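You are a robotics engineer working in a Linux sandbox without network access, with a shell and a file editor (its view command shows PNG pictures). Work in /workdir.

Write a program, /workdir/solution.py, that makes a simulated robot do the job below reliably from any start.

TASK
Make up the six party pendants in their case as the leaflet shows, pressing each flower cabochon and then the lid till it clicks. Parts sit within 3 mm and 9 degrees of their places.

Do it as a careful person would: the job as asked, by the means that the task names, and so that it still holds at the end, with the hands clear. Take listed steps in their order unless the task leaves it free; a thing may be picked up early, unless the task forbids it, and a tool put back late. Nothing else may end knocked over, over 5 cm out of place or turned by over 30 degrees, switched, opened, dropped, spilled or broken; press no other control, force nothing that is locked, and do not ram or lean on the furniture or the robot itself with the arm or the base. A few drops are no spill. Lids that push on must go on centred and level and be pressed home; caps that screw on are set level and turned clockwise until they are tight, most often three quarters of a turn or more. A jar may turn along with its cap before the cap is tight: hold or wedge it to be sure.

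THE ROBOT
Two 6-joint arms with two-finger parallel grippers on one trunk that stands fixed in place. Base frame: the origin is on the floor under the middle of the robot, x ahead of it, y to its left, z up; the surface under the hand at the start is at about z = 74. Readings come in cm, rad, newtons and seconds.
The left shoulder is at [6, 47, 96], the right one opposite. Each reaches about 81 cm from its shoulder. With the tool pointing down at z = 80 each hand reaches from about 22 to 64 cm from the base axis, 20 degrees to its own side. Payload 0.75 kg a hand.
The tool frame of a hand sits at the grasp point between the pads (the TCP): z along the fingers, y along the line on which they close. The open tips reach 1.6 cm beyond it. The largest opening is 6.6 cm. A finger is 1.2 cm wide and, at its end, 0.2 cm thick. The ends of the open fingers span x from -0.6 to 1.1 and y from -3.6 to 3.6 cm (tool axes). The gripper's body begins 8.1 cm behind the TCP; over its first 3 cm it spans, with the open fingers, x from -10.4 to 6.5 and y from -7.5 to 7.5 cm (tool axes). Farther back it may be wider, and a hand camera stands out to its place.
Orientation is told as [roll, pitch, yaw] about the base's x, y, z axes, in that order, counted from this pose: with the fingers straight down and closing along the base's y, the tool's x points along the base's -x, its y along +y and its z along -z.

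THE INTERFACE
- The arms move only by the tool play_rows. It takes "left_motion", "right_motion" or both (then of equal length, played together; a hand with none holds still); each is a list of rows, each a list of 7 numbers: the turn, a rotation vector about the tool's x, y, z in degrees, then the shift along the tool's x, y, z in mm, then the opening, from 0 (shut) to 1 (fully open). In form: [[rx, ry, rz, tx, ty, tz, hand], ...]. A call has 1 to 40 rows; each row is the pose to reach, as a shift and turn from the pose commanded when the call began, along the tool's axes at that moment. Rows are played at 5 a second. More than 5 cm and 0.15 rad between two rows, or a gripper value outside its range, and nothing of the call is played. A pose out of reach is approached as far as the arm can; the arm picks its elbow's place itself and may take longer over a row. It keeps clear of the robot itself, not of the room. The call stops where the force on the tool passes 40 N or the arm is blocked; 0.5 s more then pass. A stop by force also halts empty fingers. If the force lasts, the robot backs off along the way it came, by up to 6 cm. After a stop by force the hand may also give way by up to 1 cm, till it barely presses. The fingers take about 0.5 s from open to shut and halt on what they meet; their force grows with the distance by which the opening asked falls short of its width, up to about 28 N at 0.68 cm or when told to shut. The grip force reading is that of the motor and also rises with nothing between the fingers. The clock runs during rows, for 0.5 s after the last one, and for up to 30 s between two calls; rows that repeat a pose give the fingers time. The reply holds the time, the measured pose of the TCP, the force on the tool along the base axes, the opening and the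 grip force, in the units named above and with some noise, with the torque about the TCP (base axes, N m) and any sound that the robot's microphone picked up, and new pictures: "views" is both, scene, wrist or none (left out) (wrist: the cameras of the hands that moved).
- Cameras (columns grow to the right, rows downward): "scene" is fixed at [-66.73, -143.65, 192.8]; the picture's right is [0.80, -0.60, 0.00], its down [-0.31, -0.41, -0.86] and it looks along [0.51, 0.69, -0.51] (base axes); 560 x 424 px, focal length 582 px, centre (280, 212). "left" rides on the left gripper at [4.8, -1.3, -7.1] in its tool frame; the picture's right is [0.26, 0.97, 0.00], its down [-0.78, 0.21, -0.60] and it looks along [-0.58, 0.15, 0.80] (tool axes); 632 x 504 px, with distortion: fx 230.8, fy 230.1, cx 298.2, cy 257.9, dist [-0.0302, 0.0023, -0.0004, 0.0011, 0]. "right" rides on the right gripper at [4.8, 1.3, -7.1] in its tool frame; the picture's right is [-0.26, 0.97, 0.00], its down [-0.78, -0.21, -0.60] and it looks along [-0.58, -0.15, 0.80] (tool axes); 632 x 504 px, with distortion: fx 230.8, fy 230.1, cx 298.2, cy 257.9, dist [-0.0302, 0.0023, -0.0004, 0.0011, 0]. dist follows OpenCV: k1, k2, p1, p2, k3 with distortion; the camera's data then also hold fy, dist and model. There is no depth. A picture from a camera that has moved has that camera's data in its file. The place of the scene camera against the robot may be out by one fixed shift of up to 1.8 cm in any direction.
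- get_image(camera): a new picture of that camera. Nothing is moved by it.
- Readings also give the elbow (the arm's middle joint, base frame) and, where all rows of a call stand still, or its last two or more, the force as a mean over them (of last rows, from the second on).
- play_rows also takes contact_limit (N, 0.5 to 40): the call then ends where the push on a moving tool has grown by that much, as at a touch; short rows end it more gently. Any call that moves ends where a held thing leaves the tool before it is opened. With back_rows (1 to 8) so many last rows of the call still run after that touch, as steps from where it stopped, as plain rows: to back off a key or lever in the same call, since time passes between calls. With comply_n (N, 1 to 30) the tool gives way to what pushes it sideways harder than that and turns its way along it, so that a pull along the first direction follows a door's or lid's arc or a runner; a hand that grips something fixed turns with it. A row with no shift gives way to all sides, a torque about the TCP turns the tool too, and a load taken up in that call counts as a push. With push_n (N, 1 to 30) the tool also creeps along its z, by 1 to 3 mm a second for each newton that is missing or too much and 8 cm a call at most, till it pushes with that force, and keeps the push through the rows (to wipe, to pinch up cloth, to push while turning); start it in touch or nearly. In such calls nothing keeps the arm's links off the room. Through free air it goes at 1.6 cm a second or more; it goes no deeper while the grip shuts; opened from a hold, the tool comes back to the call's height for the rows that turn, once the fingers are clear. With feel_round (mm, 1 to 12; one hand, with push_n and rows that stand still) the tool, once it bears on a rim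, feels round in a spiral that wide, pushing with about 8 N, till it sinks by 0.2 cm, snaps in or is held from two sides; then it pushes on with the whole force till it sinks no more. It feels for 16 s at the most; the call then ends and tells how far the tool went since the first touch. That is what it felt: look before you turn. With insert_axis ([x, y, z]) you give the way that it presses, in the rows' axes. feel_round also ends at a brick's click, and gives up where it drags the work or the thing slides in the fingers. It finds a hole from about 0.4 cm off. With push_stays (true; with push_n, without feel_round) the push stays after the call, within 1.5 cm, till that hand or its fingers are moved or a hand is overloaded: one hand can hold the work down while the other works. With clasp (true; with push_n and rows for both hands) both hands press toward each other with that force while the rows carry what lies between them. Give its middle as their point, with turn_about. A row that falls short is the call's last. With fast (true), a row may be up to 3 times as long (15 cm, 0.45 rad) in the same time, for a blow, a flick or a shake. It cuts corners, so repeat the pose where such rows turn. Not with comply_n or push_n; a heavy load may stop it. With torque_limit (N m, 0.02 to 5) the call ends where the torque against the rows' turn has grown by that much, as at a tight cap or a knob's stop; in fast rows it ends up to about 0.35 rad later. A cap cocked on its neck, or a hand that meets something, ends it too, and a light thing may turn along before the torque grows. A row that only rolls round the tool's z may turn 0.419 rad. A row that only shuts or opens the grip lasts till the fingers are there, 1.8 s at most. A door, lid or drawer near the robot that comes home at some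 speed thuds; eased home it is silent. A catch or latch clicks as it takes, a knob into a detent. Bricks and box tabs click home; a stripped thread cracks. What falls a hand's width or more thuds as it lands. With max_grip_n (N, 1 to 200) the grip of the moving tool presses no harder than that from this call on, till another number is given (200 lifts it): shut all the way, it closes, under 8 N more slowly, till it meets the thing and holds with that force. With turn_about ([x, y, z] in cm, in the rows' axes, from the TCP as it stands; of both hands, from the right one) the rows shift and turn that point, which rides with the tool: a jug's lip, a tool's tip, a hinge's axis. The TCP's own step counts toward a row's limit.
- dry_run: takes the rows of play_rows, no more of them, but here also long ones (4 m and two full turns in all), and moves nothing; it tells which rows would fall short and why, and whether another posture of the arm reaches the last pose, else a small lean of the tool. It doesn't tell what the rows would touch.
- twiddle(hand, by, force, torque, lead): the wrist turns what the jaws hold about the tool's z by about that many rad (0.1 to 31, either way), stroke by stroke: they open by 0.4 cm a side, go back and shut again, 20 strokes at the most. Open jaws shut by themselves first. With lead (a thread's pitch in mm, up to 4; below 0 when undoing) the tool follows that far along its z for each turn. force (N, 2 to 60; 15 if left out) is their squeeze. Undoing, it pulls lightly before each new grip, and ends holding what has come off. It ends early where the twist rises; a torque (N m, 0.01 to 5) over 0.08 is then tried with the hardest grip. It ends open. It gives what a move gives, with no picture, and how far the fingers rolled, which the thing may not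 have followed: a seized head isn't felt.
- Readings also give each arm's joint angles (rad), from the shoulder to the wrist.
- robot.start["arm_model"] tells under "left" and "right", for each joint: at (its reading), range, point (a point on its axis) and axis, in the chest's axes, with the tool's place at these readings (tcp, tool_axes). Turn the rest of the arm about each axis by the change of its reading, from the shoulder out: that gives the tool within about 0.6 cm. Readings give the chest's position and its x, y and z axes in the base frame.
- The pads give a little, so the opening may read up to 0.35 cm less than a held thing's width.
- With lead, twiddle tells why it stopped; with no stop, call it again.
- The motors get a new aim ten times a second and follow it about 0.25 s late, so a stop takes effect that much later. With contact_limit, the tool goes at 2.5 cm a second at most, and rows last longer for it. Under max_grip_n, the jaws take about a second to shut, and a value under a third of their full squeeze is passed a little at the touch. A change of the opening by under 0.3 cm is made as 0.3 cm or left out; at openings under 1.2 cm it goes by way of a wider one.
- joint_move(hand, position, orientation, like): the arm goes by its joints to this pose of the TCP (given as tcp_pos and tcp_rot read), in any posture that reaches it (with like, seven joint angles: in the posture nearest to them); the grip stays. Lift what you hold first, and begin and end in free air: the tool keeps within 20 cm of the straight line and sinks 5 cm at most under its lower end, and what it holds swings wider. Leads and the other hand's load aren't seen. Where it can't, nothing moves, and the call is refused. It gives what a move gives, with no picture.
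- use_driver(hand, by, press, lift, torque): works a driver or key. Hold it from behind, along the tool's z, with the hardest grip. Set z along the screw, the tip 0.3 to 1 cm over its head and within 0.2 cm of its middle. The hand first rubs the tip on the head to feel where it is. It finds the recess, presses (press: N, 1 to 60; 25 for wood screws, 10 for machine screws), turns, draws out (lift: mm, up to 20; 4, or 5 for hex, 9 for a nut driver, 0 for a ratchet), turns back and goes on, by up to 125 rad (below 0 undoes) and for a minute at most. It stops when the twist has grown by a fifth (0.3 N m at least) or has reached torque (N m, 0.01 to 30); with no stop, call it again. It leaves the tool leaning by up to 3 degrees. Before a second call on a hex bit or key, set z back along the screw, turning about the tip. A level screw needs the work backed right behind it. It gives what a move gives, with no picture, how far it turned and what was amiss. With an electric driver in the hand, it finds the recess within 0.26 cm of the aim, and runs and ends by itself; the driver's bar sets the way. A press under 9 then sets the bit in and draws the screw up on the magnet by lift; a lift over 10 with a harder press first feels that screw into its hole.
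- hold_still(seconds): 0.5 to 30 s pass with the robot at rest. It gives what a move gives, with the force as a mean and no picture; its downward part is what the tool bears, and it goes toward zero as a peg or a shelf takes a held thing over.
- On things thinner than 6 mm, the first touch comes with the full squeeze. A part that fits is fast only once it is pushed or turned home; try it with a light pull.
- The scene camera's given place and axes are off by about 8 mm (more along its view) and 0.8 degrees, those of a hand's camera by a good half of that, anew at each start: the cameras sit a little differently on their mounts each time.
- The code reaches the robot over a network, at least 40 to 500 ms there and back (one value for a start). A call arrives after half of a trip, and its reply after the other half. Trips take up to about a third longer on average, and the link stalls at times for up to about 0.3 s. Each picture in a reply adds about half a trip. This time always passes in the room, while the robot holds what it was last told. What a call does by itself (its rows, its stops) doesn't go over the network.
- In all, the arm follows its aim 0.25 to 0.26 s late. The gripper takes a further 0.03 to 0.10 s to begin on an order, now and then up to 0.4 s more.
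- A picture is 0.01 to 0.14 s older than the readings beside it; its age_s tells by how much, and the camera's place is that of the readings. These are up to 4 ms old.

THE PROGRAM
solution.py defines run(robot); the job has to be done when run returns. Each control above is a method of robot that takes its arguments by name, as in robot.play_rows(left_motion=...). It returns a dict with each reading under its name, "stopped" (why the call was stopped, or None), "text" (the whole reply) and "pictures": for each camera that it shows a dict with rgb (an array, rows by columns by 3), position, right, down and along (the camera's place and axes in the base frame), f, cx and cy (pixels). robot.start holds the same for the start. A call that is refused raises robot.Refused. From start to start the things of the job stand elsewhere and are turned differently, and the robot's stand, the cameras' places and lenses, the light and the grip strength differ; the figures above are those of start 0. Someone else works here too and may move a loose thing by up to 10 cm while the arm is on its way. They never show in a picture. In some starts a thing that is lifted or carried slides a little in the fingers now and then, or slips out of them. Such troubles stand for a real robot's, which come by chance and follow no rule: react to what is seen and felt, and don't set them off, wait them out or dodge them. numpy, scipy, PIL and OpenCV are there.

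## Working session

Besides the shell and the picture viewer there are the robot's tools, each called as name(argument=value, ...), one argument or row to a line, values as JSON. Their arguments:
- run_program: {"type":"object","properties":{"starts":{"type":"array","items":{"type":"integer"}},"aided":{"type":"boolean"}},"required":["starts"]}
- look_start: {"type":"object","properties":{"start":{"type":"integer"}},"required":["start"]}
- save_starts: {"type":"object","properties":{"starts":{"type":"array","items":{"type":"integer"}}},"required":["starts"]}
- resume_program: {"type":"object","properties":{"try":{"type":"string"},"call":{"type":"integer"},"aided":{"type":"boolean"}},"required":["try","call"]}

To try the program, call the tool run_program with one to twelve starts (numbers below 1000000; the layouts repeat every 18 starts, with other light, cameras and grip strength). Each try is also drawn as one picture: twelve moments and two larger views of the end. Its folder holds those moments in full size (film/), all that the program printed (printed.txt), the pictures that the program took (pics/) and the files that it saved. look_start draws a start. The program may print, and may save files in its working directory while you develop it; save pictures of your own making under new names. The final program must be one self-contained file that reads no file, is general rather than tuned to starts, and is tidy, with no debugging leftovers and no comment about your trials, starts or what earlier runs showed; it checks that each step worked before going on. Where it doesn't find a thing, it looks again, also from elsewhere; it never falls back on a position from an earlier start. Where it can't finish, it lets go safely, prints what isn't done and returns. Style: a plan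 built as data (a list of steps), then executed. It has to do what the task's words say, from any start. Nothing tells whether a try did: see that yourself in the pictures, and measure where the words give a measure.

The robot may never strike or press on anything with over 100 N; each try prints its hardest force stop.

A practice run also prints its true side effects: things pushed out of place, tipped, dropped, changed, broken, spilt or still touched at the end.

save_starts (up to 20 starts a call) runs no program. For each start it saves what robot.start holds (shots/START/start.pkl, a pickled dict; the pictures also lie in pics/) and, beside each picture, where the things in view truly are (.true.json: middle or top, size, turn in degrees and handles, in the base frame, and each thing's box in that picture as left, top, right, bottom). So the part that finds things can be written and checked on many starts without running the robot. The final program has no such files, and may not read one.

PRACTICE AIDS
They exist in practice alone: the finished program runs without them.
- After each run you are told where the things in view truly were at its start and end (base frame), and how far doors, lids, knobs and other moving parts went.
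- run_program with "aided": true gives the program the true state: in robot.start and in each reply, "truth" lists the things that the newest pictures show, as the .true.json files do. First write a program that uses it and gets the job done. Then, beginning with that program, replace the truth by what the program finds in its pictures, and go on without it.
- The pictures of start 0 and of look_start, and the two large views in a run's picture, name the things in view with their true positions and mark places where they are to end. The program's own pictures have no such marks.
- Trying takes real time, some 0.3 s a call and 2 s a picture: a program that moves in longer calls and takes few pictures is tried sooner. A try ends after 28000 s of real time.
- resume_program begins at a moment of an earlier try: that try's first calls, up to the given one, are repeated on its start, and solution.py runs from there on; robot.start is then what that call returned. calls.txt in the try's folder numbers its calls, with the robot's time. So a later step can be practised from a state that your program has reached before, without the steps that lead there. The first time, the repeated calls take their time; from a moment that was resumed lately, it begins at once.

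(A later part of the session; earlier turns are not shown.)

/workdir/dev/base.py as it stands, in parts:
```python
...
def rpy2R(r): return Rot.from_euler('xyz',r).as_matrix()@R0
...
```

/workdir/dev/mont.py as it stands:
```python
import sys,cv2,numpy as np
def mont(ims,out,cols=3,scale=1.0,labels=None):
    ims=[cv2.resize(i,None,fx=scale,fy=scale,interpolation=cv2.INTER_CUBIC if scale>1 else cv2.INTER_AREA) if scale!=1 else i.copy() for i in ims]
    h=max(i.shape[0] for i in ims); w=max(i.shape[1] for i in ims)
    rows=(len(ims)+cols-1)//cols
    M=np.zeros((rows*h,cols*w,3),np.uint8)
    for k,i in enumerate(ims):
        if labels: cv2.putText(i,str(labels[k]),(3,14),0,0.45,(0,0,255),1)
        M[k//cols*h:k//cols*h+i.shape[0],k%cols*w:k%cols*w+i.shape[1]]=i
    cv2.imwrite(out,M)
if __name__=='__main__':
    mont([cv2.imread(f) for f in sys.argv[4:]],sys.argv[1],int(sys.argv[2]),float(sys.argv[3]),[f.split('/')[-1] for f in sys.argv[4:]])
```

View /workdir/pics/b.png

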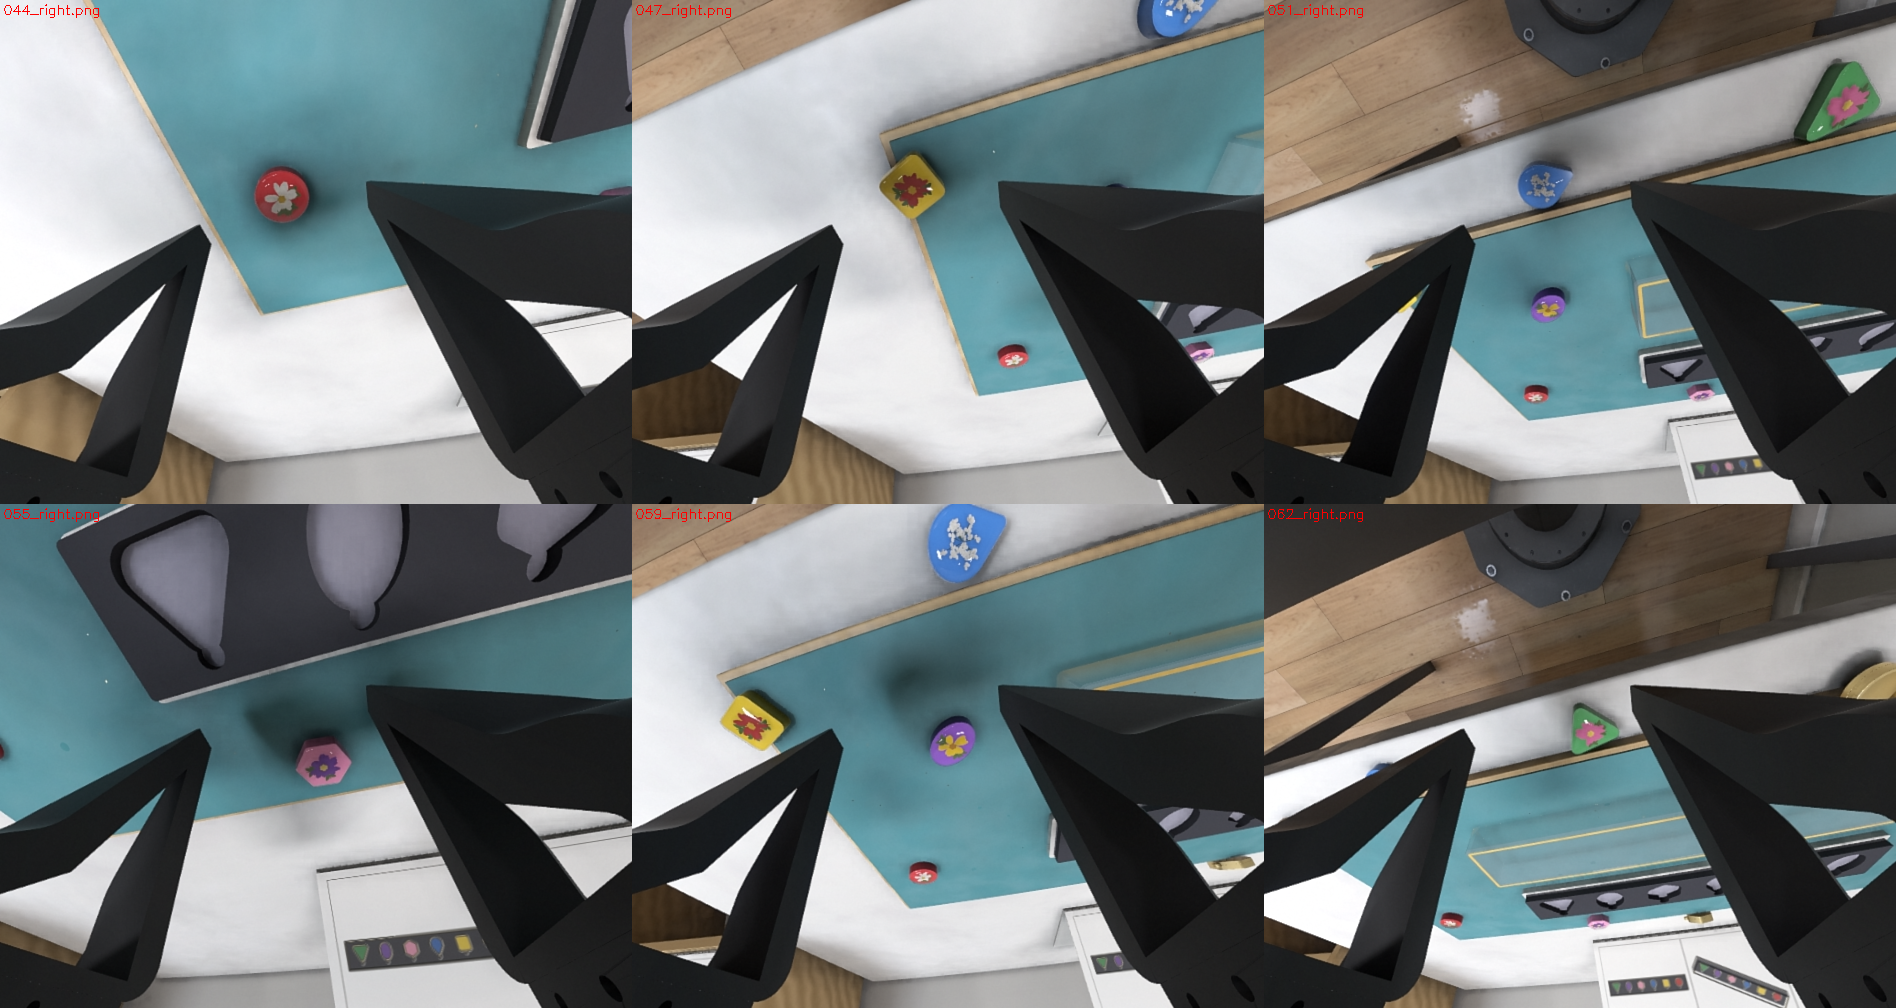

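```bash
cd /workdir; cat > dev/k1.py <<'EOF'
import pickle,numpy as np,sys
sys.path.insert(0,'dev')
from base import *
np.set_printoptions(precision=3,suppress=True,linewidth=150)
s=pickle.load(open('shots/1/start.pkl','rb'))
log=pickle.load(open('runs/003_start1/log.pkl','rb'))
def fk(m,q):
    R=np.eye(3);t=np.zeros(3)
    for i in range(7):
        a=np.array(m['axis'][i]);p=np.array(m['point'][i])
        if not a.any(): continue
        a=a/np.linalg.norm(a)
        Ri=Rot.from_rotvec(a*(q[i]-m['at'][i])).as_matrix()
        t=t+R@(p-Ri@p);R=R@Ri
    return R@np.array(m['tcp'])+t+[0,0,96],R@np.array(m['tool_axes']).T
for side in ['left','right']:
    m=s['arm_model'][side]
    print(m)
    for r in log[::2]:
        p,R=fk(m,r[side+'_joint angles'])
        Rr=rpy2R(r[side+'_tcp_rot'])
        o=''
        if side in r['pictures']:
            c=r['pictures'][side]; o=(Rr.T@(c['position']-r[side+'_tcp_pos']),Rr.T@c['along'],Rr.T@c['right'])
        print(p-r[side+'_tcp_pos'],Rot.from_matrix(R@Rr.T).as_rotvec(),r['chest position'],*o)
for i in range(18):
    s=pickle.load(open(f'shots/{i}/start.pkl','rb'))
    for side in ['left','right']:
        c=s['pictures'][side];Rr=rpy2R(s[side+'_tcp_rot'])
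        print(i,c['rgb'].shape,c['f'],c['fy'],c['cx'],c['cy'],c['dist'][:2],Rr.T@(c['position']-s[side+'_tcp_pos']),Rr.T@c['along'],s['arm_model'][side]['point'][1])
EOF
python3 dev/k1.py
```

```text
{'at': [0.73094, 0.23161, 0.0, 1.50552, -0.00105, 1.41686, 0.7299], 'range': [[-3.05433, 3.05433], [-1.81514, 1.22173], [0.0, 0.0], [0.03491, 3.10669], [-3.05433, 3.05433], [-1.8326, 2.19911], [-3.05433, 3.05433]], 'point': [[6.0, 47.0, -4.8], [6.0, 47.0, 0.0], [6.0, 47.0, 0.0], [15.44, 38.53, 27.83], [30.13, 25.37, 24.52], [37.47, 18.78, 22.87], [37.38, 18.87, 12.4]], 'axis': [[0.0, 0.0, -1.0], [0.6676, 0.7445, 0.0], [0.0, 0.0, 0.0], [0.6676, 0.7445, 0.0], [-0.7342, 0.6584, 0.1655], [0.6677, 0.7444, 0.001], [0.0084, -0.0089, 0.9999]], 'slides': [False, False, False, False, False, False, False], 'tcp': [37.31, 18.96, 2.9], 'tool_axes': [[-1.0, 0.0004, 0.0077], [0.0005, 1.0, 0.0089], [-0.0076, 0.0089, -0.9999]]}
[0.045 0.031 0.074] [-0.001 -0.002 -0.   ] [0.0, -0.01, 96.0] [ 4.86  -1.224 -7.09 ] [-0.576  0.153  0.803] [ 0.256  0.967 -0.   ]
[-0.023 -0.052  0.024] [-0.    -0.    -0.002] [0.0, -0.01, 96.0] [ 4.819 -1.24  -7.115] [-0.576  0.153  0.803] [ 0.256  0.967 -0.001]
[ 0.015 -0.002  0.019] [-0.001  0.001  0.   ] [0.0, -0.01, 96.0] [ 4.837 -1.221 -7.106] [-0.576  0.153  0.803] [ 0.257  0.966 -0.   ]
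[0.048 0.051 0.028] [0.    0.    0.003] [0.0, -0.01, 96.0] [ 4.823 -1.235 -7.084] [-0.575  0.154  0.803] [ 0.257  0.966 -0.001]
[ 0.024  0.074 -0.052] [0.001 0.001 0.001] [0.0, -0.01, 96.0] [ 4.836 -1.199 -7.108] [-0.577  0.153  0.803] [0.256 0.967 0.   ]
[ 0.003 -0.007  0.009] [-0.001  0.    -0.001] [0.0, -0.01, 96.0] [ 4.814 -1.232 -7.105] [-0.576  0.152  0.803] [0.256 0.967 0.001]
[0.063 0.001 0.031] [-0.002 -0.001 -0.001] [0.0, -0.01, 96.0] [ 4.82  -1.186 -7.086] [-0.576  0.152  0.803] [0.255 0.967 0.   ]
[-0.015  0.026  0.021] [0.001 0.    0.002] [0.0, -0.01, 96.0] [ 4.841 -1.233 -7.112] [-0.577  0.155  0.802] [ 0.257  0.966 -0.001]
[0.013 0.024 0.063] [0.    0.001 0.   ] [0.0, -0.01, 96.0] [ 4.803 -1.199 -7.089] [-0.575  0.154  0.803] [ 0.256  0.967 -0.002]
[0.016 0.003 0.004] [ 0.001 -0.001 -0.   ] [0.0, -0.01, 96.0] [ 4.846 -1.238 -7.07 ] [-0.576  0.154  0.803] [ 0.257  0.966 -0.001]
[0.012 0.047 0.029] [ 0.002 -0.001 -0.   ] [0.0, -0.01, 96.0]
[0.012 0.037 0.029] [ 0.002  0.001 -0.   ] [0.0, -0.01, 96.0]
[0.012 0.027 0.019] [ 0.002  0.001 -0.   ] [0.0, -0.01, 96.0]
{'at': [0.90565, 0.30072, 0.0, 1.39591, 0.00087, 1.46014, 0.90583], 'range': [[-3.05433, 3.05433], [-1.81514, 1.22173], [0.0, 0.0], [0.03491, 3.10669], [-3.05433, 3.05433], [-1.8326, 2.19911], [-3.05433, 3.05433]], 'point': [[6.0, -47.0, -4.81], [6.0, -47.0, 0.0], [6.0, -47.0, 0.0], [15.0, -35.53, 26.89], [27.24, -19.92, 24.38], [33.37, -12.12, 23.13], [33.26, -12.24, 12.65]], 'axis': [[0.0, 0.0, 1.0], [-0.7868, 0.6172, 0.0], [0.0, 0.0, 0.0], [-0.7868, 0.6172, 0.0], [0.6123, 0.7806, -0.1254], [-0.7867, 0.6173, 0.0008], [-0.01, -0.0114, -0.9999]], 'slides': [False, False, False, False, False, False, False], 'tcp': [33.17, -12.34, 3.15], 'tool_axes': [[-1.0, 0.0011, 0.0092], [0.001, 0.9999, -0.0114], [-0.0092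, -0.0114, -0.9999]]}
[ 0.029 -0.027 -0.022] [ 0.001  0.001 -0.001] [0.0, -0.01, 96.0]
[ 0.029 -0.027 -0.022] [-0.001  0.001 -0.001] [0.0, -0.01, 96.0]
[ 0.029 -0.027 -0.022] [-0.001  0.001 -0.001] [0.0, -0.01, 96.0]
[ 0.029 -0.027 -0.022] [-0.001  0.001 -0.001] [0.0, -0.01, 96.0]
[ 0.029 -0.017 -0.022] [-0.001  0.001 -0.001] [0.0, -0.01, 96.0]
[ 0.029 -0.027 -0.022] [-0.001  0.001 -0.001] [0.0, -0.01, 96.0]
[ 0.029 -0.027 -0.022] [-0.001  0.001 -0.001] [0.0, -0.01, 96.0]
[ 0.029 -0.017 -0.022] [-0.001  0.001 -0.001] [0.0, -0.01, 96.0]
[ 0.019 -0.017 -0.022] [-0.001  0.001 -0.001] [0.0, -0.01, 96.0]
[ 0.019 -0.017 -0.022] [-0.001  0.001 -0.001] [0.0, -0.01, 96.0]
[0.029 0.03  0.024] [-0.001 -0.001  0.001] [0.0, -0.01, 96.0] [ 4.852  1.264 -7.084] [-0.576 -0.153  0.803] [-0.255  0.967  0.001]
[-0.023  0.004 -0.072] [-0.001  0.001  0.001] [0.0, -0.01, 96.0] [ 4.831  1.275 -7.069] [-0.577 -0.153  0.803] [-0.255  0.967  0.001]
[-0.01  -0.018 -0.038] [0.    0.002 0.   ] [0.0, -0.01, 96.0] [ 4.872  1.241 -7.062] [-0.575 -0.152  0.804] [-0.256  0.967 -0.   ]
0 (504, 632, 3) 230.8 230.1 298.2 257.9 [-0.03   0.002] [ 4.828 -1.226 -7.093] [-0.575  0.154  0.804] [6.0, 47.0, 0.0]
0 (504, 632, 3) 230.8 230.1 298.2 257.9 [-0.03   0.002] [ 4.827  1.263 -7.067] [-0.575 -0.154  0.803] [6.0, -47.0, 0.0]
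1 (504, 632, 3) 230.8 230.1 298.2 257.9 [-0.03   0.002] [ 4.84  -1.246 -7.108] [-0.576  0.153  0.803] [6.0, 47.0, 0.0]
1 (504, 632, 3) 230.8 230.1 298.2 257.9 [-0.03   0.002] [ 4.836  1.236 -7.072] [-0.576 -0.152  0.803] [6.0, -47.0, 0.0]
2 (504, 632, 3) 230.8 230.1 298.2 257.9 [-0.03   0.002] [ 4.871 -1.219 -7.099] [-0.577  0.154  0.802] [6.0, 47.0, 0.0]
2 (504, 632, 3) 230.8 230.1 298.2 257.9 [-0.03   0.002] [ 4.847  1.258 -7.083] [-0.576 -0.152  0.803] [6.0, -47.0, 0.0]
3 (504, 632, 3) 230.8 230.1 298.2 257.9 [-0.03   0.002] [ 4.844 -1.219 -7.099] [-0.576  0.153  0.803] [6.0, 47.0, 0.0]
3 (504, 632, 3) 230.8 230.1 298.2 257.9 [-0.03   0.002] [ 4.869  1.276 -7.042] [-0.577 -0.153  0.802] [6.0, -47.0, 0.0]
4 (504, 632, 3) 230.8 230.1 298.2 257.9 [-0.03   0.002] [ 4.591 -1.169 -6.773] [-0.577  0.153  0.802] [6.0, 47.0, 0.0]
4 (504, 632, 3) 230.8 230.1 298.2 257.9 [-0.03   0.002] [ 4.854  1.269 -7.07 ] [-0.577 -0.152  0.802] [6.0, -47.0, 0.0]
5 (504, 632, 3) 230.8 230.1 298.2 257.9 [-0.03   0.002] [ 4.846 -1.241 -7.098] [-0.576  0.152  0.803] [6.0, 47.0, 0.0]
5 (504, 632, 3) 230.8 230.1 298.2 257.9 [-0.03   0.002] [ 4.848  1.27  -7.061] [-0.576 -0.154  0.803] [6.0, -47.0, 0.0]
6 (504, 632, 3) 230.8 230.1 298.2 257.9 [-0.03   0.002] [ 4.848 -1.23  -7.076] [-0.576  0.153  0.803] [6.0, 47.0, 0.0]
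6 (504, 632, 3) 230.8 230.1 298.2 257.9 [-0.03   0.002] [ 4.851  1.259 -7.04 ] [-0.576 -0.154  0.803] [6.0, -47.0, 0.0]
7 (504, 632, 3) 230.8 230.1 298.2 257.9 [-0.03   0.002] [ 4.831 -1.242 -7.116] [-0.578  0.154  0.802] [6.0, 47.0, 0.0]
7 (504, 632, 3) 230.8 230.1 298.2 257.9 [-0.03   0.002] [ 4.851  1.255 -7.067] [-0.577 -0.152  0.802] [6.0, -47.0, 0.0]
8 (504, 632, 3) 230.8 230.1 298.2 257.9 [-0.03   0.002] [ 4.838 -1.2   -7.096] [-0.577  0.155  0.802] [6.0, 47.0, 0.0]
8 (504, 632, 3) 230.8 230.1 298.2 257.9 [-0.03   0.002] [ 4.824  1.25  -7.09 ] [-0.575 -0.151  0.804] [6.0, -47.0, 0.0]
9 (504, 632, 3) 230.8 230.1 298.2 257.9 [-0.03   0.002] [ 4.854 -1.239 -7.099] [-0.578  0.154  0.802] [6.0, 47.0, 0.0]
9 (504, 632, 3) 230.8 230.1 298.2 257.9 [-0.03   0.002] [ 4.887  1.295 -7.082] [-0.576 -0.153  0.803] [6.0, -47.0, 0.0]
10 (504, 632, 3) 230.8 230.1 298.2 257.9 [-0.03   0.002] [ 4.851 -1.196 -7.074] [-0.575  0.152  0.804] [6.0, 47.0, 0.0]
10 (504, 632, 3) 230.8 230.1 298.2 257.9 [-0.03   0.002] [ 4.84   1.265 -7.082] [-0.575 -0.153  0.804] [6.0, -47.0, 0.0]
11 (504, 632, 3) 230.8 230.1 298.2 257.9 [-0.03   0.002] [ 4.84  -1.219 -7.089] [-0.576  0.152  0.803] [6.0, 47.0, 0.0]
11 (504, 632, 3) 230.8 230.1 298.2 257.9 [-0.03   0.002] [ 4.851  1.27  -7.056] [-0.577 -0.154  0.802] [6.0, -47.0, 0.0]
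12 (504, 632, 3) 230.8 230.1 298.2 257.9 [-0.03   0.002] [ 4.837 -1.24  -7.09 ] [-0.578  0.154  0.802] [6.0, 47.0, 0.0]
12 (504, 632, 3) 230.8 230.1 298.2 257.9 [-0.03   0.002] [ 4.885  1.272 -7.09 ] [-0.577 -0.152  0.803] [6.0, -47.0, 0.0]
13 (504, 632, 3) 230.8 230.1 298.2 257.9 [-0.03   0.002] [ 4.824 -1.233 -7.107] [-0.578  0.153  0.802] [6.0, 47.0, 0.0]
13 (504, 632, 3) 230.8 230.1 298.2 257.9 [-0.03   0.002] [ 4.838  1.269 -7.104] [-0.577 -0.153  0.802] [6.0, -47.0, 0.0]
14 (504, 632, 3) 230.8 230.1 298.2 257.9 [-0.03   0.002] [ 4.848 -1.21  -7.076] [-0.577  0.153  0.803] [6.0, 47.0, 0.0]
14 (504, 632, 3) 230.8 230.1 298.2 257.9 [-0.03   0.002] [ 4.824  1.262 -7.081] [-0.576 -0.151  0.803] [6.0, -47.0, 0.0]
15 (504, 632, 3) 230.8 230.1 298.2 257.9 [-0.03   0.002] [ 4.824 -1.215 -7.102] [-0.578  0.152  0.802] [6.0, 47.0, 0.0]
15 (504, 632, 3) 230.8 230.1 298.2 257.9 [-0.03   0.002] [ 4.854  1.245 -7.092] [-0.578 -0.153  0.801] [6.0, -47.0, 0.0]
16 (504, 632, 3) 230.8 230.1 298.2 257.9 [-0.03   0.002] [ 4.827 -1.235 -7.087] [-0.577  0.153  0.803] [6.0, 47.0, 0.0]
16 (504, 632, 3) 230.8 230.1 298.2 257.9 [-0.03   0.002] [ 4.832  1.282 -7.052] [-0.578 -0.152  0.802] [6.0, -47.0, 0.0]
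17 (504, 632, 3) 230.8 230.1 298.2 257.9 [-0.03   0.002] [ 4.797 -1.224 -7.102] [-0.577  0.154  0.802] [6.0, 47.0, 0.0]
17 (504, 632, 3) 230.8 230.1 298.2 257.9 [-0.03   0.002] [ 4.815  1.259 -7.059] [-0.577 -0.154  0.802] [6.0, -47.0, 0.0]
```

```bash
cd /workdir; cat > dev/kin.py <<'EOF'
import numpy as np
from scipy.spatial.transform import Rotation as Rot
R0=np.diag([-1.,1,-1])
def Rx(a): c,s=np.cos(a),np.sin(a); return np.array([[1,0,0],[0,c,-s],[0,s,c]])
def Ry(a): c,s=np.cos(a),np.sin(a); return np.array([[c,0,s],[0,1,0],[-s,0,c]])
def Rz(a): c,s=np.cos(a),np.sin(a); return np.array([[c,-s,0],[s,c,0],[0,0,1]])
def rpy2R(r): return Rot.from_euler('xyz',r).as_matrix()@R0
def R2rpy(R): return Rot.from_matrix(R@R0).as_euler('xyz')
def pose(R=np.eye(3),p=(0,0,0)):
    T=np.eye(4);T[:3,:3]=R;T[:3,3]=p;return T
def inv(T): return pose(T[:3,:3].T,-T[:3,:3].T@T[:3,3])
def rv(R): return Rot.from_matrix(R[:3,:3]).as_rotvec()
def ex(w): return Rot.from_rotvec(w).as_matrix()
L1,L2,L3,BEND=30.585,30.0,20.0,0.19595
SH={'left':np.array([6.,47,96]),'right':np.array([6.,-47,96])}
def fk(side,q,full=False):
    R1=Rz(q[0]); R2=R1@Ry(q[1]+BEND); e=SH[side]+R2[:,2]*L1
    R3=R1@Ry(q[1]+q[2]); w=e+R3[:,2]*L2
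    R4=R3@Rz(q[3]); R5=R4@Ry(q[4]); R6=R5@Rz(q[5]); p=w+R6[:,2]*L3
    T=pose(R6,p)
    if not full: return T
    ax=np.array([[0,0,1.],R1[:,1],R1[:,1],R3[:,2],R4[:,1],R6[:,2]])
    pt=np.array([SH[side],SH[side],e,w,w,w])
    return T,np.vstack([np.cross(ax,p-pt).T,ax.T])
def ik(side,T):
    R=T[:3,:3]; d=T[:3,3]-R[:,2]*L3-SH[side]
    q1=np.arctan2(d[1],d[0]); h=np.hypot(d[0],d[1]); D=np.hypot(h,d[2])
    c=(D*D-L1*L1-L2*L2)/(2*L1*L2)
    if abs(c)>1: return None
    b=np.arccos(c); u=np.arctan2(h,d[2])-np.arctan2(L2*np.sin(b),L1+L2*np.cos(b))
    q2=u-BEND; q3=b+BEND
    M=(Rz(q1)@Ry(q2+q3)).T@R
    return np.array([q1,q2,q3,np.arctan2(M[1,2],M[0,2]),np.arccos(np.clip(M[2,2],-1,1)),np.arctan2(M[2,1],-M[2,0])])
def read(rep,side): return pose(rpy2R(rep[side+'_tcp_rot']),rep[side+'_tcp_pos'])
EOF
cat > dev/k2.py <<'EOF'
import pickle,sys
sys.path.insert(0,'dev')
from kin import *
np.set_printoptions(precision=3,suppress=True,linewidth=150)
log=pickle.load(open('runs/003_start1/log.pkl','rb'))
for side in ['left','right']:
    for r in log[::3]:
        print(ik(side,read(r,side)),np.array(r[side+'_joint angles'])[[0,1,3,4,5,6]])
EOF
python3 dev/k2.py
```

```text
[-0.746  0.63   1.205  0.501  0.909 -0.978] [ 0.745  0.63   1.204 -0.501  0.908  0.976]
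[-0.44   0.567  1.337  0.271  0.833 -0.581] [ 0.44   0.567  1.337 -0.271  0.833  0.579]
[-0.683  0.784  1.183 -0.003  1.169 -0.68 ] [0.682 0.785 1.182 0.003 1.171 0.681]
[-0.826  1.25   0.326  0.002  1.586 -0.824] [0.826 1.246 0.333 0.    1.581 0.824]
[-0.506  0.261  2.125 -0.007  0.768 -0.5  ] [0.504 0.262 2.124 0.009 0.768 0.496]
[-0.76   0.239  2.238 -0.002  0.641 -0.76 ] [0.759 0.239 2.238 0.003 0.642 0.757]
[-0.192  0.442  1.878 -0.019  0.807 -0.18 ] [0.192 0.443 1.878 0.017 0.806 0.18 ]
[-0.136 -0.192  2.004 -0.019  1.344 -0.134] [ 0.136 -0.192  2.005  0.017  1.344  0.133]
[-0.136 -0.193  2.005 -0.019  1.343 -0.134] [ 0.136 -0.192  2.005  0.017  1.344  0.133]
[ 0.684 -0.011  1.796  0.003  1.367  0.679] [ 0.682 -0.01   1.796  0.005  1.367  0.677]
[ 0.683 -0.012  1.797  0.005  1.366  0.678] [ 0.682 -0.01   1.796  0.005  1.367  0.677]
[ 0.683 -0.012  1.797  0.005  1.366  0.678] [ 0.682 -0.01   1.796  0.005  1.367  0.677]
[ 0.683 -0.012  1.797  0.005  1.366  0.678] [ 0.682 -0.01   1.796  0.005  1.367  0.677]
[ 0.683 -0.012  1.797  0.005  1.366  0.678] [ 0.682 -0.01   1.796  0.005  1.367  0.677]
[ 0.683 -0.012  1.797  0.005  1.366  0.678] [ 0.682 -0.01   1.796  0.005  1.367  0.677]
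[ 0.683 -0.012  1.796  0.005  1.366  0.678] [ 0.682 -0.01   1.796  0.005  1.367  0.677]
[ 0.962  0.36   2.021 -0.002  0.744  0.963] [0.962 0.361 2.019 0.    0.744 0.962]
[ 1.177  0.601  1.575 -0.008  0.952  1.181] [ 1.176  0.602  1.576 -0.005  0.951  1.178]
```

```bash
cd /workdir; cat > dev/base.py <<'EOF'
import sys,pickle
sys.path.insert(0,'/workdir/dev')
from kin import *
np.set_printoptions(precision=3,suppress=True,linewidth=150)
LOG=[]
class Arm:
    def __init__(s,robot,side):
        s.r=robot; s.side=side; s.rep=robot.start; s.g=1.0
        s.T=read(s.rep,side); s.C=s.T.copy()
    def note(s,rep,kind):
        s.rep=rep; s.T=read(rep,s.side)
        LOG.append(dict(side=s.side,kind=kind,C=s.C.copy(),g=s.g,rep=rep))
        return rep
    def sync(s,T):
        rep=s.r.joint_move(hand=s.side,position=list(T[:3,3]),orientation=list(R2rpy(T[:3,:3])))
        s.C=T.copy(); return s.note(rep,'jm')
    def rows(s,Ts,g=None,views=None,kind='go',**kw):
        g=s.g if g is None else g
        rows=[]
        for T in Ts:
            D=inv(s.C)@T; rows.append([*np.degrees(rv(D)),*(10*D[:3,3]),g])
        a={s.side+'_motion':rows}
        if views: a['views']=views
        rep=s.r.play_rows(**a,**kw); s.C=Ts[-1].copy(); s.g=g
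        if rep['stopped']: print('STOP',rep['text'])
        return s.note(rep,kind)
    def goq(s,q,hold=1,**kw):
        q0=ik(s.side,s.C); n=1
        while True:
            Ts=[fk(s.side,q0+(q-q0)*k/n) for k in range(n+1)]
            if all(np.linalg.norm(a[:3,3]-b[:3,3])<4.5 and np.linalg.norm(rv(inv(a)@b))<0.14 for a,b in zip(Ts,Ts[1:])): break
            n+=1
        Ts=Ts[1:]+[Ts[-1]]*hold
        while len(Ts)>18:
            s.rows(Ts[:14],kind='via'); Ts=Ts[14:]
        return s.rows(Ts,**kw)
    def go(s,T,**kw):
        q=ik(s.side,T); assert q is not None
        return s.goq(q,**kw)
def tool(p,yaw=0,pitch=0): return pose(Rz(yaw)@Ry(pitch)@R0,p)
def dump(robot): pickle.dump(dict(start=robot.start,log=LOG),open('log.pkl','wb'))
EOF
cat > solution.py <<'EOF'
import sys
sys.path.insert(0,'/workdir/dev')
from base import *
def run(robot):
    rng=np.random.default_rng(0)
    for side,sg in (('left',1),('right',-1)):
        a=Arm(robot,side)
        for p,yaw,pit in [([40,sg*30,88],0,0),([52,sg*15,88],-sg*0.6,-0.4)]:
            T=tool(p,yaw,pit)
            r=a.sync(T); print(r['text'])
            print(ik(side,T),ik(side,a.T)-ik(side,T))
            r=robot.hold_still(seconds=3); a.note(r,'hold');print(ik(side,a.T)-ik(side,T))
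            q0=ik(side,T)
            for k in range(14):
                a.goq(q0+rng.uniform(-1,1,6)*0.08)
                print(ik(side,a.T)-ik(side,a.C))
            for j in range(6):
                for d in [0.06,0.05,0.04,0.03,0.02,0.01,0,-0.01,-0.02,-0.03,-0.035,-0.04]:
                    a.goq(q0+np.eye(6)[j]*d,hold=0,kind='j%d'%j)
        a.sync(tool([35,sg*30,100]))
    dump(robot)
EOF
```

```text
(no output)
```

run_program(
  starts=[0,2],
)

```text
start 0: the program ran to its end; ended at 324 s after 354 calls; force stops 0; side effects: none; picture: runs/004_start0/film.png
truly, at the start (base frame, cm): round pendant setting middle [54.1, 37.0, 75.5], turned 122.0 degrees; square pendant setting middle [56.2, 11.7, 75.5], turned 45.0 degrees; teardrop pendant setting middle [26.8, 31.7, 74.4], turned -157.0 degrees; hexagon pendant setting middle [54.3, 25.7, 75.5], turned 94.0 degrees; oval pendant setting middle [27.5, 18.5, 75.1], turned 72.0 degrees; triangle pendant setting middle [46.7, 29.8, 75.5], turned -78.0 degrees; red flower cabochon middle [37.2, -28.0, 75.7], turned 127.0 degrees; yellow flower cabochon middle [43.5, -25.7, 75.7], turned 31.0 degrees; blue flower cabochon middle [59.1, -12.0, 75.3], turned 71.0 degrees; pink flower cabochon middle [56.7, -23.1, 75.7], turned 108.0 degrees; purple flower cabochon middle [32.4, -29.8, 75.7], turned 88.0 degrees; green flower cabochon middle [30.3, 4.3, 75.7], turned 89.0 degrees; clear pendant case lid middle [36.0, 4.0, 76.2], turned -90.0 degrees; long pendant case middle [47.0, 4.0, 75.8], turned -90.0 degrees; teal project board middle [43.5, 4.0, 74.5], turned -90.0 degrees
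truly, at the end (base frame, cm): round pendant setting middle [54.1, 37.0, 75.5], turned 122.0 degrees; square pendant setting middle [56.2, 11.7, 75.5], turned 45.0 degrees; teardrop pendant setting middle [26.8, 31.7, 74.4], turned -157.0 degrees; hexagon pendant setting middle [54.3, 25.7, 75.5], turned 94.0 degrees; oval pendant setting middle [27.5, 18.5, 75.1], turned 72.0 degrees; triangle pendant setting middle [46.7, 29.8, 75.5], turned -78.0 degrees; red flower cabochon middle [37.2, -28.0, 75.7], turned 127.0 degrees; yellow flower cabochon middle [43.5, -25.7, 75.7], turned 31.0 degrees; blue flower cabochon middle [59.1, -12.0, 75.3], turned 71.0 degrees; pink flower cabochon middle [56.7, -23.1, 75.7], turned 108.0 degrees; purple flower cabochon middle [32.4, -29.8, 75.7], turned 88.0 degrees; green flower cabochon middle [30.3, 4.3, 75.7], turned 89.0 degrees; clear pendant case lid middle [36.0, 4.0, 76.2], turned -90.0 degrees; teal project board middle [43.5, 4.0, 74.5], turned -90.0 degrees; long pendant case middle [47.0, 4.0, 75.8], turned -90.0 degrees
 0.0]
right_force: [12.1, 6.2, -3.2]
right_torque: [-0.18, 0.33, 0.03]
right_gripper_width: 6.59
right_finger_force: 0.0
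right_joint angles: [0.466, 0.267, 0.0, 1.897, 0.002, 1.019, 0.464]
right_elbow: [18.21, -40.9, 123.39]
chest position: [0.01, 0.01, 96.0]
chest axes: [[1.0, 0.0, 0.0], [0.0, 1.0, 0.0], [0.0, 0.0, 1.0]]
[0.464 0.227 1.901 0.    1.013 0.464] [ 0.002  0.039 -0.005  0.002  0.007  0.001]
[ 0.002  0.038 -0.002  0.002  0.005  0.   ]
[-0.002  0.034  0.017  0.001  0.005  0.   ]
[ 0.001 -0.002  0.004  0.003 -0.007 -0.006]
[0.004 0.037 0.013 0.001 0.005 0.006]
[ 0.012  0.002 -0.01  -0.003  0.016  0.009]
[ 0.004  0.031 -0.003 -0.001  0.01   0.007]
[ 0.002 -0.003  0.016  0.002 -0.006  0.007]
[ 0.001  0.002 -0.005  0.007  0.009 -0.007]
[ 0.001  0.033  0.01  -0.003  0.008  0.002]
[-0.005  0.019  0.004  0.001 -0.008 -0.002]
[-0.001  0.037  0.01   0.002  0.    -0.003]
[-0.007 -0.     0.019  0.007 -0.001 -0.01 ]
[ 0.002 -0.     0.015  0.003  0.002 -0.004]
[-0.003  0.002 -0.004  0.004 -0.002 -0.002]
[ 0.     0.01   0.01  -0.005  0.005  0.008]
t: 243.9
left_tcp_pos: [35.15, 29.87, 98.93]
left_tcp_rot: [0.014, 0.026, -0.005]
left_force: [11.8, -8.2, 1.2]
left_torque: [-0.05, -0.19, -0.06]
left_gripper_width: 6.59
left_finger_force: 0.1
left_joint angles: [0.531, -0.023, 0.0, 1.836, 0.002, 1.358, 0.524]
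left_elbow: [10.6, 44.31, 126.09]
right_tcp_pos: [51.54, -15.54, 87.19]
right_tcp_rot: [0.002, -0.375, 0.593]
right_force: [-11.7, -8.5, 1.7]
right_torque: [-0.32, 0.27, 0.02]
right_gripper_width: 6.59
right_finger_force: 0.0
right_joint angles: [0.606, 0.553, 0.0, 1.452, -0.003, 0.763, 0.014]
right_elbow: [23.1, -35.09, 118.4]
chest position: [0.01, 0.01, 96.0]
chest axes: [[1.0, 0.0, 0.0], [0.0, 1.0, 0.0], [0.0, 0.0, 1.0]]
[ 0.609  0.55   1.433 -0.005  0.758  0.012] [-0.004  0.002  0.02   0.001  0.004  0.002]
[-0.004  0.005  0.013  0.001  0.005  0.002]
[-0.     0.007  0.01   0.    -0.002  0.005]
[ 0.003  0.008 -0.008  0.005  0.013 -0.005]
[-0.001  0.048  0.006  0.005  0.009 -0.007]
[-0.006  0.009  0.013 -0.002 -0.01  -0.01 ]
[-0.006  0.053 -0.003 -0.001 -0.001 -0.004]
[-0.007  0.045  0.012  0.004  0.001 -0.004]
[ 0.002  0.047  0.02   0.003 -0.007 -0.001]
[ 0.006  0.007  0.014 -0.008 -0.001  0.005]
[-0.002  0.008  0.01   0.004  0.005  0.001]
[ 0.004  0.004  0.007 -0.003  0.     0.007]
[ 0.001  0.047  0.013 -0.    -0.004  0.008]
[ 0.002  0.006  0.002 -0.001  0.001 -0.003]
[-0.001  0.052  0.01  -0.002  0.006 -0.001]
[-0.     0.049  0.001 -0.001 -0.001  0.003]

start 2: the program ran to its end; ended at 446 s after 354 calls; force stops 0; side effects: none; picture: runs/004_start2/film.png
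truly, at the start (base frame, cm): round pendant setting middle [51.5, 35.9, 75.5], turned -139.0 degrees; square pendant setting middle [28.9, 11.9, 75.5], turned 122.0 degrees; teardrop pendant setting middle [56.8, 16.2, 75.5], turned -136.0 degrees; hexagon pendant setting middle [55.0, 7.0, 75.5], turned -122.0 degrees; oval pendant setting middle [51.7, 27.1, 75.5], turned -125.0 degrees; triangle pendant setting middle [57.2, 39.1, 75.0], turned 3.0 degrees; red flower cabochon middle [30.4, -26.3, 75.7], turned -175.0 degrees; yellow flower cabochon middle [32.0, -19.4, 75.7], turned 139.0 degrees; blue flower cabochon middle [57.0, -10.3, 75.7], turned -105.0 degrees; pink flower cabochon middle [52.8, -3.2, 75.7], turned -99.0 degrees; purple flower cabochon middle [45.6, -29.9, 75.7], turned 55.0 degrees; green flower cabochon middle [57.6, -16.2, 75.7], turned -77.0 degrees; clear pendant case lid middle [36.0, 4.0, 76.2], turned -90.0 degrees; teal project board middle [43.5, 4.0, 74.5], turned -90.0 degrees; long pendant case middle [47.0, 4.0, 75.8], turned -90.0 degrees
truly, at the end (base frame, cm): round pendant setting middle [51.5, 35.9, 75.5], turned -139.0 degrees; square pendant setting middle [28.9, 11.9, 75.5], turned 122.0 degrees; teardrop pendant setting middle [56.8, 16.2, 75.5], turned -136.0 degrees; hexagon pendant setting middle [55.0, 7.0, 75.5], turned -122.0 degrees; oval pendant setting middle [51.7, 27.1, 75.5], turned -125.0 degrees; triangle pendant setting middle [57.2, 39.1, 75.0], turned 3.0 degrees; red flower cabochon middle [30.4, -26.3, 75.7], turned -175.0 degrees; yellow flower cabochon middle [32.0, -19.4, 75.7], turned 139.0 degrees; blue flower cabochon middle [57.0, -10.3, 75.7], turned -105.0 degrees; pink flower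 cabochon middle [52.8, -3.2, 75.7], turned -99.0 degrees; purple flower cabochon middle [45.6, -29.9, 75.7], turned 55.0 degrees; green flower cabochon middle [57.6, -16.2, 75.7], turned -77.0 degrees; clear pendant case lid middle [36.0, 4.0, 76.2], turned -90.0 degrees; teal project board middle [43.5, 4.0, 74.5], turned -90.0 degrees; long pendant case middle [47.0, 4.0, 75.8], turned -90.0 degrees
0.023, 0.002]
right_force: [9.1, 5.2, -0.3]
right_torque: [-0.2, 0.22, 0.04]
right_gripper_width: 6.6
right_finger_force: 0.0
right_joint angles: [0.468, 0.253, 0.0, 1.899, -0.002, 1.018, 0.466]
right_elbow: [17.8, -41.03, 123.6]
chest position: [-0.02, 0.0, 96.0]
chest axes: [[1.0, 0.0, 0.0], [0.0, 1.0, 0.0], [0.0, 0.0, 1.0]]
[0.464 0.227 1.901 0.    1.013 0.464] [ 0.004  0.024 -0.002 -0.003  0.005  0.003]
[ 0.002  0.025  0.    -0.003  0.002  0.001]
[-0.004  0.023  0.009 -0.006  0.003  0.006]
[-0.003  0.007 -0.008  0.001  0.001 -0.009]
[-0.002  0.039  0.006  0.002  0.007  0.002]
[ 0.001  0.009 -0.004 -0.    -0.    -0.006]
[-0.005  0.037  0.003  0.001 -0.003 -0.008]
[-0.003  0.004  0.018  0.002 -0.009  0.002]
[-0.003  0.002  0.007  0.002 -0.003 -0.013]
[-0.001  0.036  0.012 -0.001  0.004 -0.003]
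[-0.001  0.023 -0.002  0.001 -0.002  0.   ]
[ 0.002  0.033  0.008  0.004  0.009 -0.003]
[-0.001 -0.004  0.011 -0.     0.006  0.   ]
[ 0.002  0.001  0.009 -0.005  0.008 -0.002]
[-0.006 -0.002 -0.005  0.004  0.003 -0.003]
[-0.005  0.008  0.007 -0.001  0.014 -0.005]
t: 335.5
left_tcp_pos: [35.17, 29.93, 98.93]
left_tcp_rot: [0.015, 0.026, -0.005]
left_force: [11.8, -6.6, 0.3]
left_torque: [-0.12, -0.3, -0.08]
left_gripper_width: 6.6
left_finger_force: 0.1
left_joint angles: [0.529, -0.023, 0.0, 1.836, 0.0, 1.358, 0.522]
left_elbow: [10.59, 44.31, 126.1]
right_tcp_pos: [51.47, -15.47, 87.11]
right_tcp_rot: [0.0, -0.373, 0.595]
right_force: [-13.5, -9.2, 2.3]
right_torque: [-0.15, 0.31, -0.03]
right_gripper_width: 6.6
right_finger_force: 0.0
right_joint angles: [0.607, 0.555, 0.0, 1.452, -0.005, 0.763, 0.014]
right_elbow: [23.09, -35.1, 118.39]
chest position: [-0.02, 0.0, 96.0]
chest axes: [[1.0, 0.0, 0.0], [0.0, 1.0, 0.0], [0.0, 0.0, 1.0]]
[ 0.609  0.55   1.433 -0.005  0.758  0.012] [-0.001  0.003  0.019 -0.002  0.004  0.005]
[-0.001  0.004  0.018 -0.001  0.001  0.002]
[ 0.     0.008  0.013 -0.003 -0.005  0.005]
[ 0.005  0.008 -0.    -0.004 -0.001  0.006]
[0.007 0.045 0.017 0.004 0.    0.01 ]
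[-0.002  0.013  0.009 -0.005 -0.005 -0.003]
[-0.005  0.053 -0.003 -0.001 -0.005 -0.002]
[-0.003  0.045  0.009  0.003  0.001  0.   ]
[ 0.007  0.037  0.028 -0.003 -0.008  0.012]
[ 0.002 -0.     0.022 -0.001 -0.007 -0.004]
[-0.001  0.002  0.013 -0.001  0.009  0.006]
[ 0.01   0.002 -0.001 -0.004  0.009  0.016]
[ 0.001  0.045  0.007 -0.002  0.003  0.011]
[ 0.003  0.011  0.005  0.003  0.    -0.003]
[ 0.     0.047  0.016 -0.005  0.002  0.003]
[-0.002  0.049  0.     0.006 -0.001 -0.002]
```

```bash
cd /workdir; cat > dev/plot.py <<'EOF'
import cv2,numpy as np
COL=[(200,0,0),(0,0,220),(0,150,0),(0,140,220),(160,0,160),(120,120,0),(0,0,0),(100,100,255)]
def plot(series,title='',w=460,h=300,line=True):
    im=np.full((h,w,3),255,np.uint8)
    X=np.concatenate([np.asarray(s[0],float) for s in series]);Y=np.concatenate([np.asarray(s[1],float) for s in series])
    x0,x1,y0,y1=X.min(),X.max()+1e-9,Y.min(),Y.max()+1e-9
    f=lambda x,y:(int(50+(x-x0)/(x1-x0)*(w-60)),int(h-20-(y-y0)/(y1-y0)*(h-40)))
    for k in range(5):
        y=y0+(y1-y0)*k/4;cv2.line(im,f(x0,y),f(x1,y),(230,230,230));cv2.putText(im,'%.3g'%y,(0,f(x0,y)[1]),0,.33,(0,0,0))
        x=x0+(x1-x0)*k/4;cv2.line(im,f(x,y0),f(x,y1),(230,230,230));cv2.putText(im,'%.3g'%x,(f(x,y0)[0]-20,h-5),0,.33,(0,0,0))
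    for k,s in enumerate(series):
        P=[f(x,y) for x,y in zip(s[0],s[1])]
        for p in P: cv2.circle(im,p,2,COL[k%8],-1)
        if line:
            for a,b in zip(P,P[1:]): cv2.line(im,a,b,COL[k%8],1,cv2.LINE_AA)
    cv2.putText(im,title,(60,12),0,.45,(0,0,0))
    return im
EOF
cat > dev/k3.py <<'EOF'
import pickle,sys
sys.path.insert(0,'dev')
from kin import *
from plot import plot
from mont import mont
np.set_printoptions(precision=3,suppress=True,linewidth=150)
S=[[] for j in range(6)];Tq=[[] for j in range(6)]
for run in ['004_start0','004_start2']:
  log=pickle.load(open(f'runs/{run}/log.pkl','rb'))['log']
  for side in ['left','right']:
    for j in range(6):
        E=[e for e in log if e['side']==side and e['kind']=='j%d'%j]
        for b in (E[:12],E[12:]):
            c=np.array([ik(side,e['C'])[j] for e in b]);q=np.array([ik(side,read(e['rep'],side))[j] for e in b])
            S[j].append((c-c[6],q-c))
        E=[e for e in log if e['side']==side]
        x=[];y=[]
        for e in E:
            q=ik(side,read(e['rep'],side));J=fk(side,q,True)[1];J[:3]/=100
            x.append(q[j]-ik(side,e['C'])[j]);y.append((J.T@np.r_[e['rep'][side+'_force'],e['rep'][side+'_torque']])[j])
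        Tq[j].append((x,y))
mont([plot(S[j],'j%d'%j) for j in range(6)]+[plot(Tq[j],'tau j%d'%j,line=False) for j in range(6)],'pics/a.png',3)
EOF
python3 dev/k3.py
```

```text
(no output)
```

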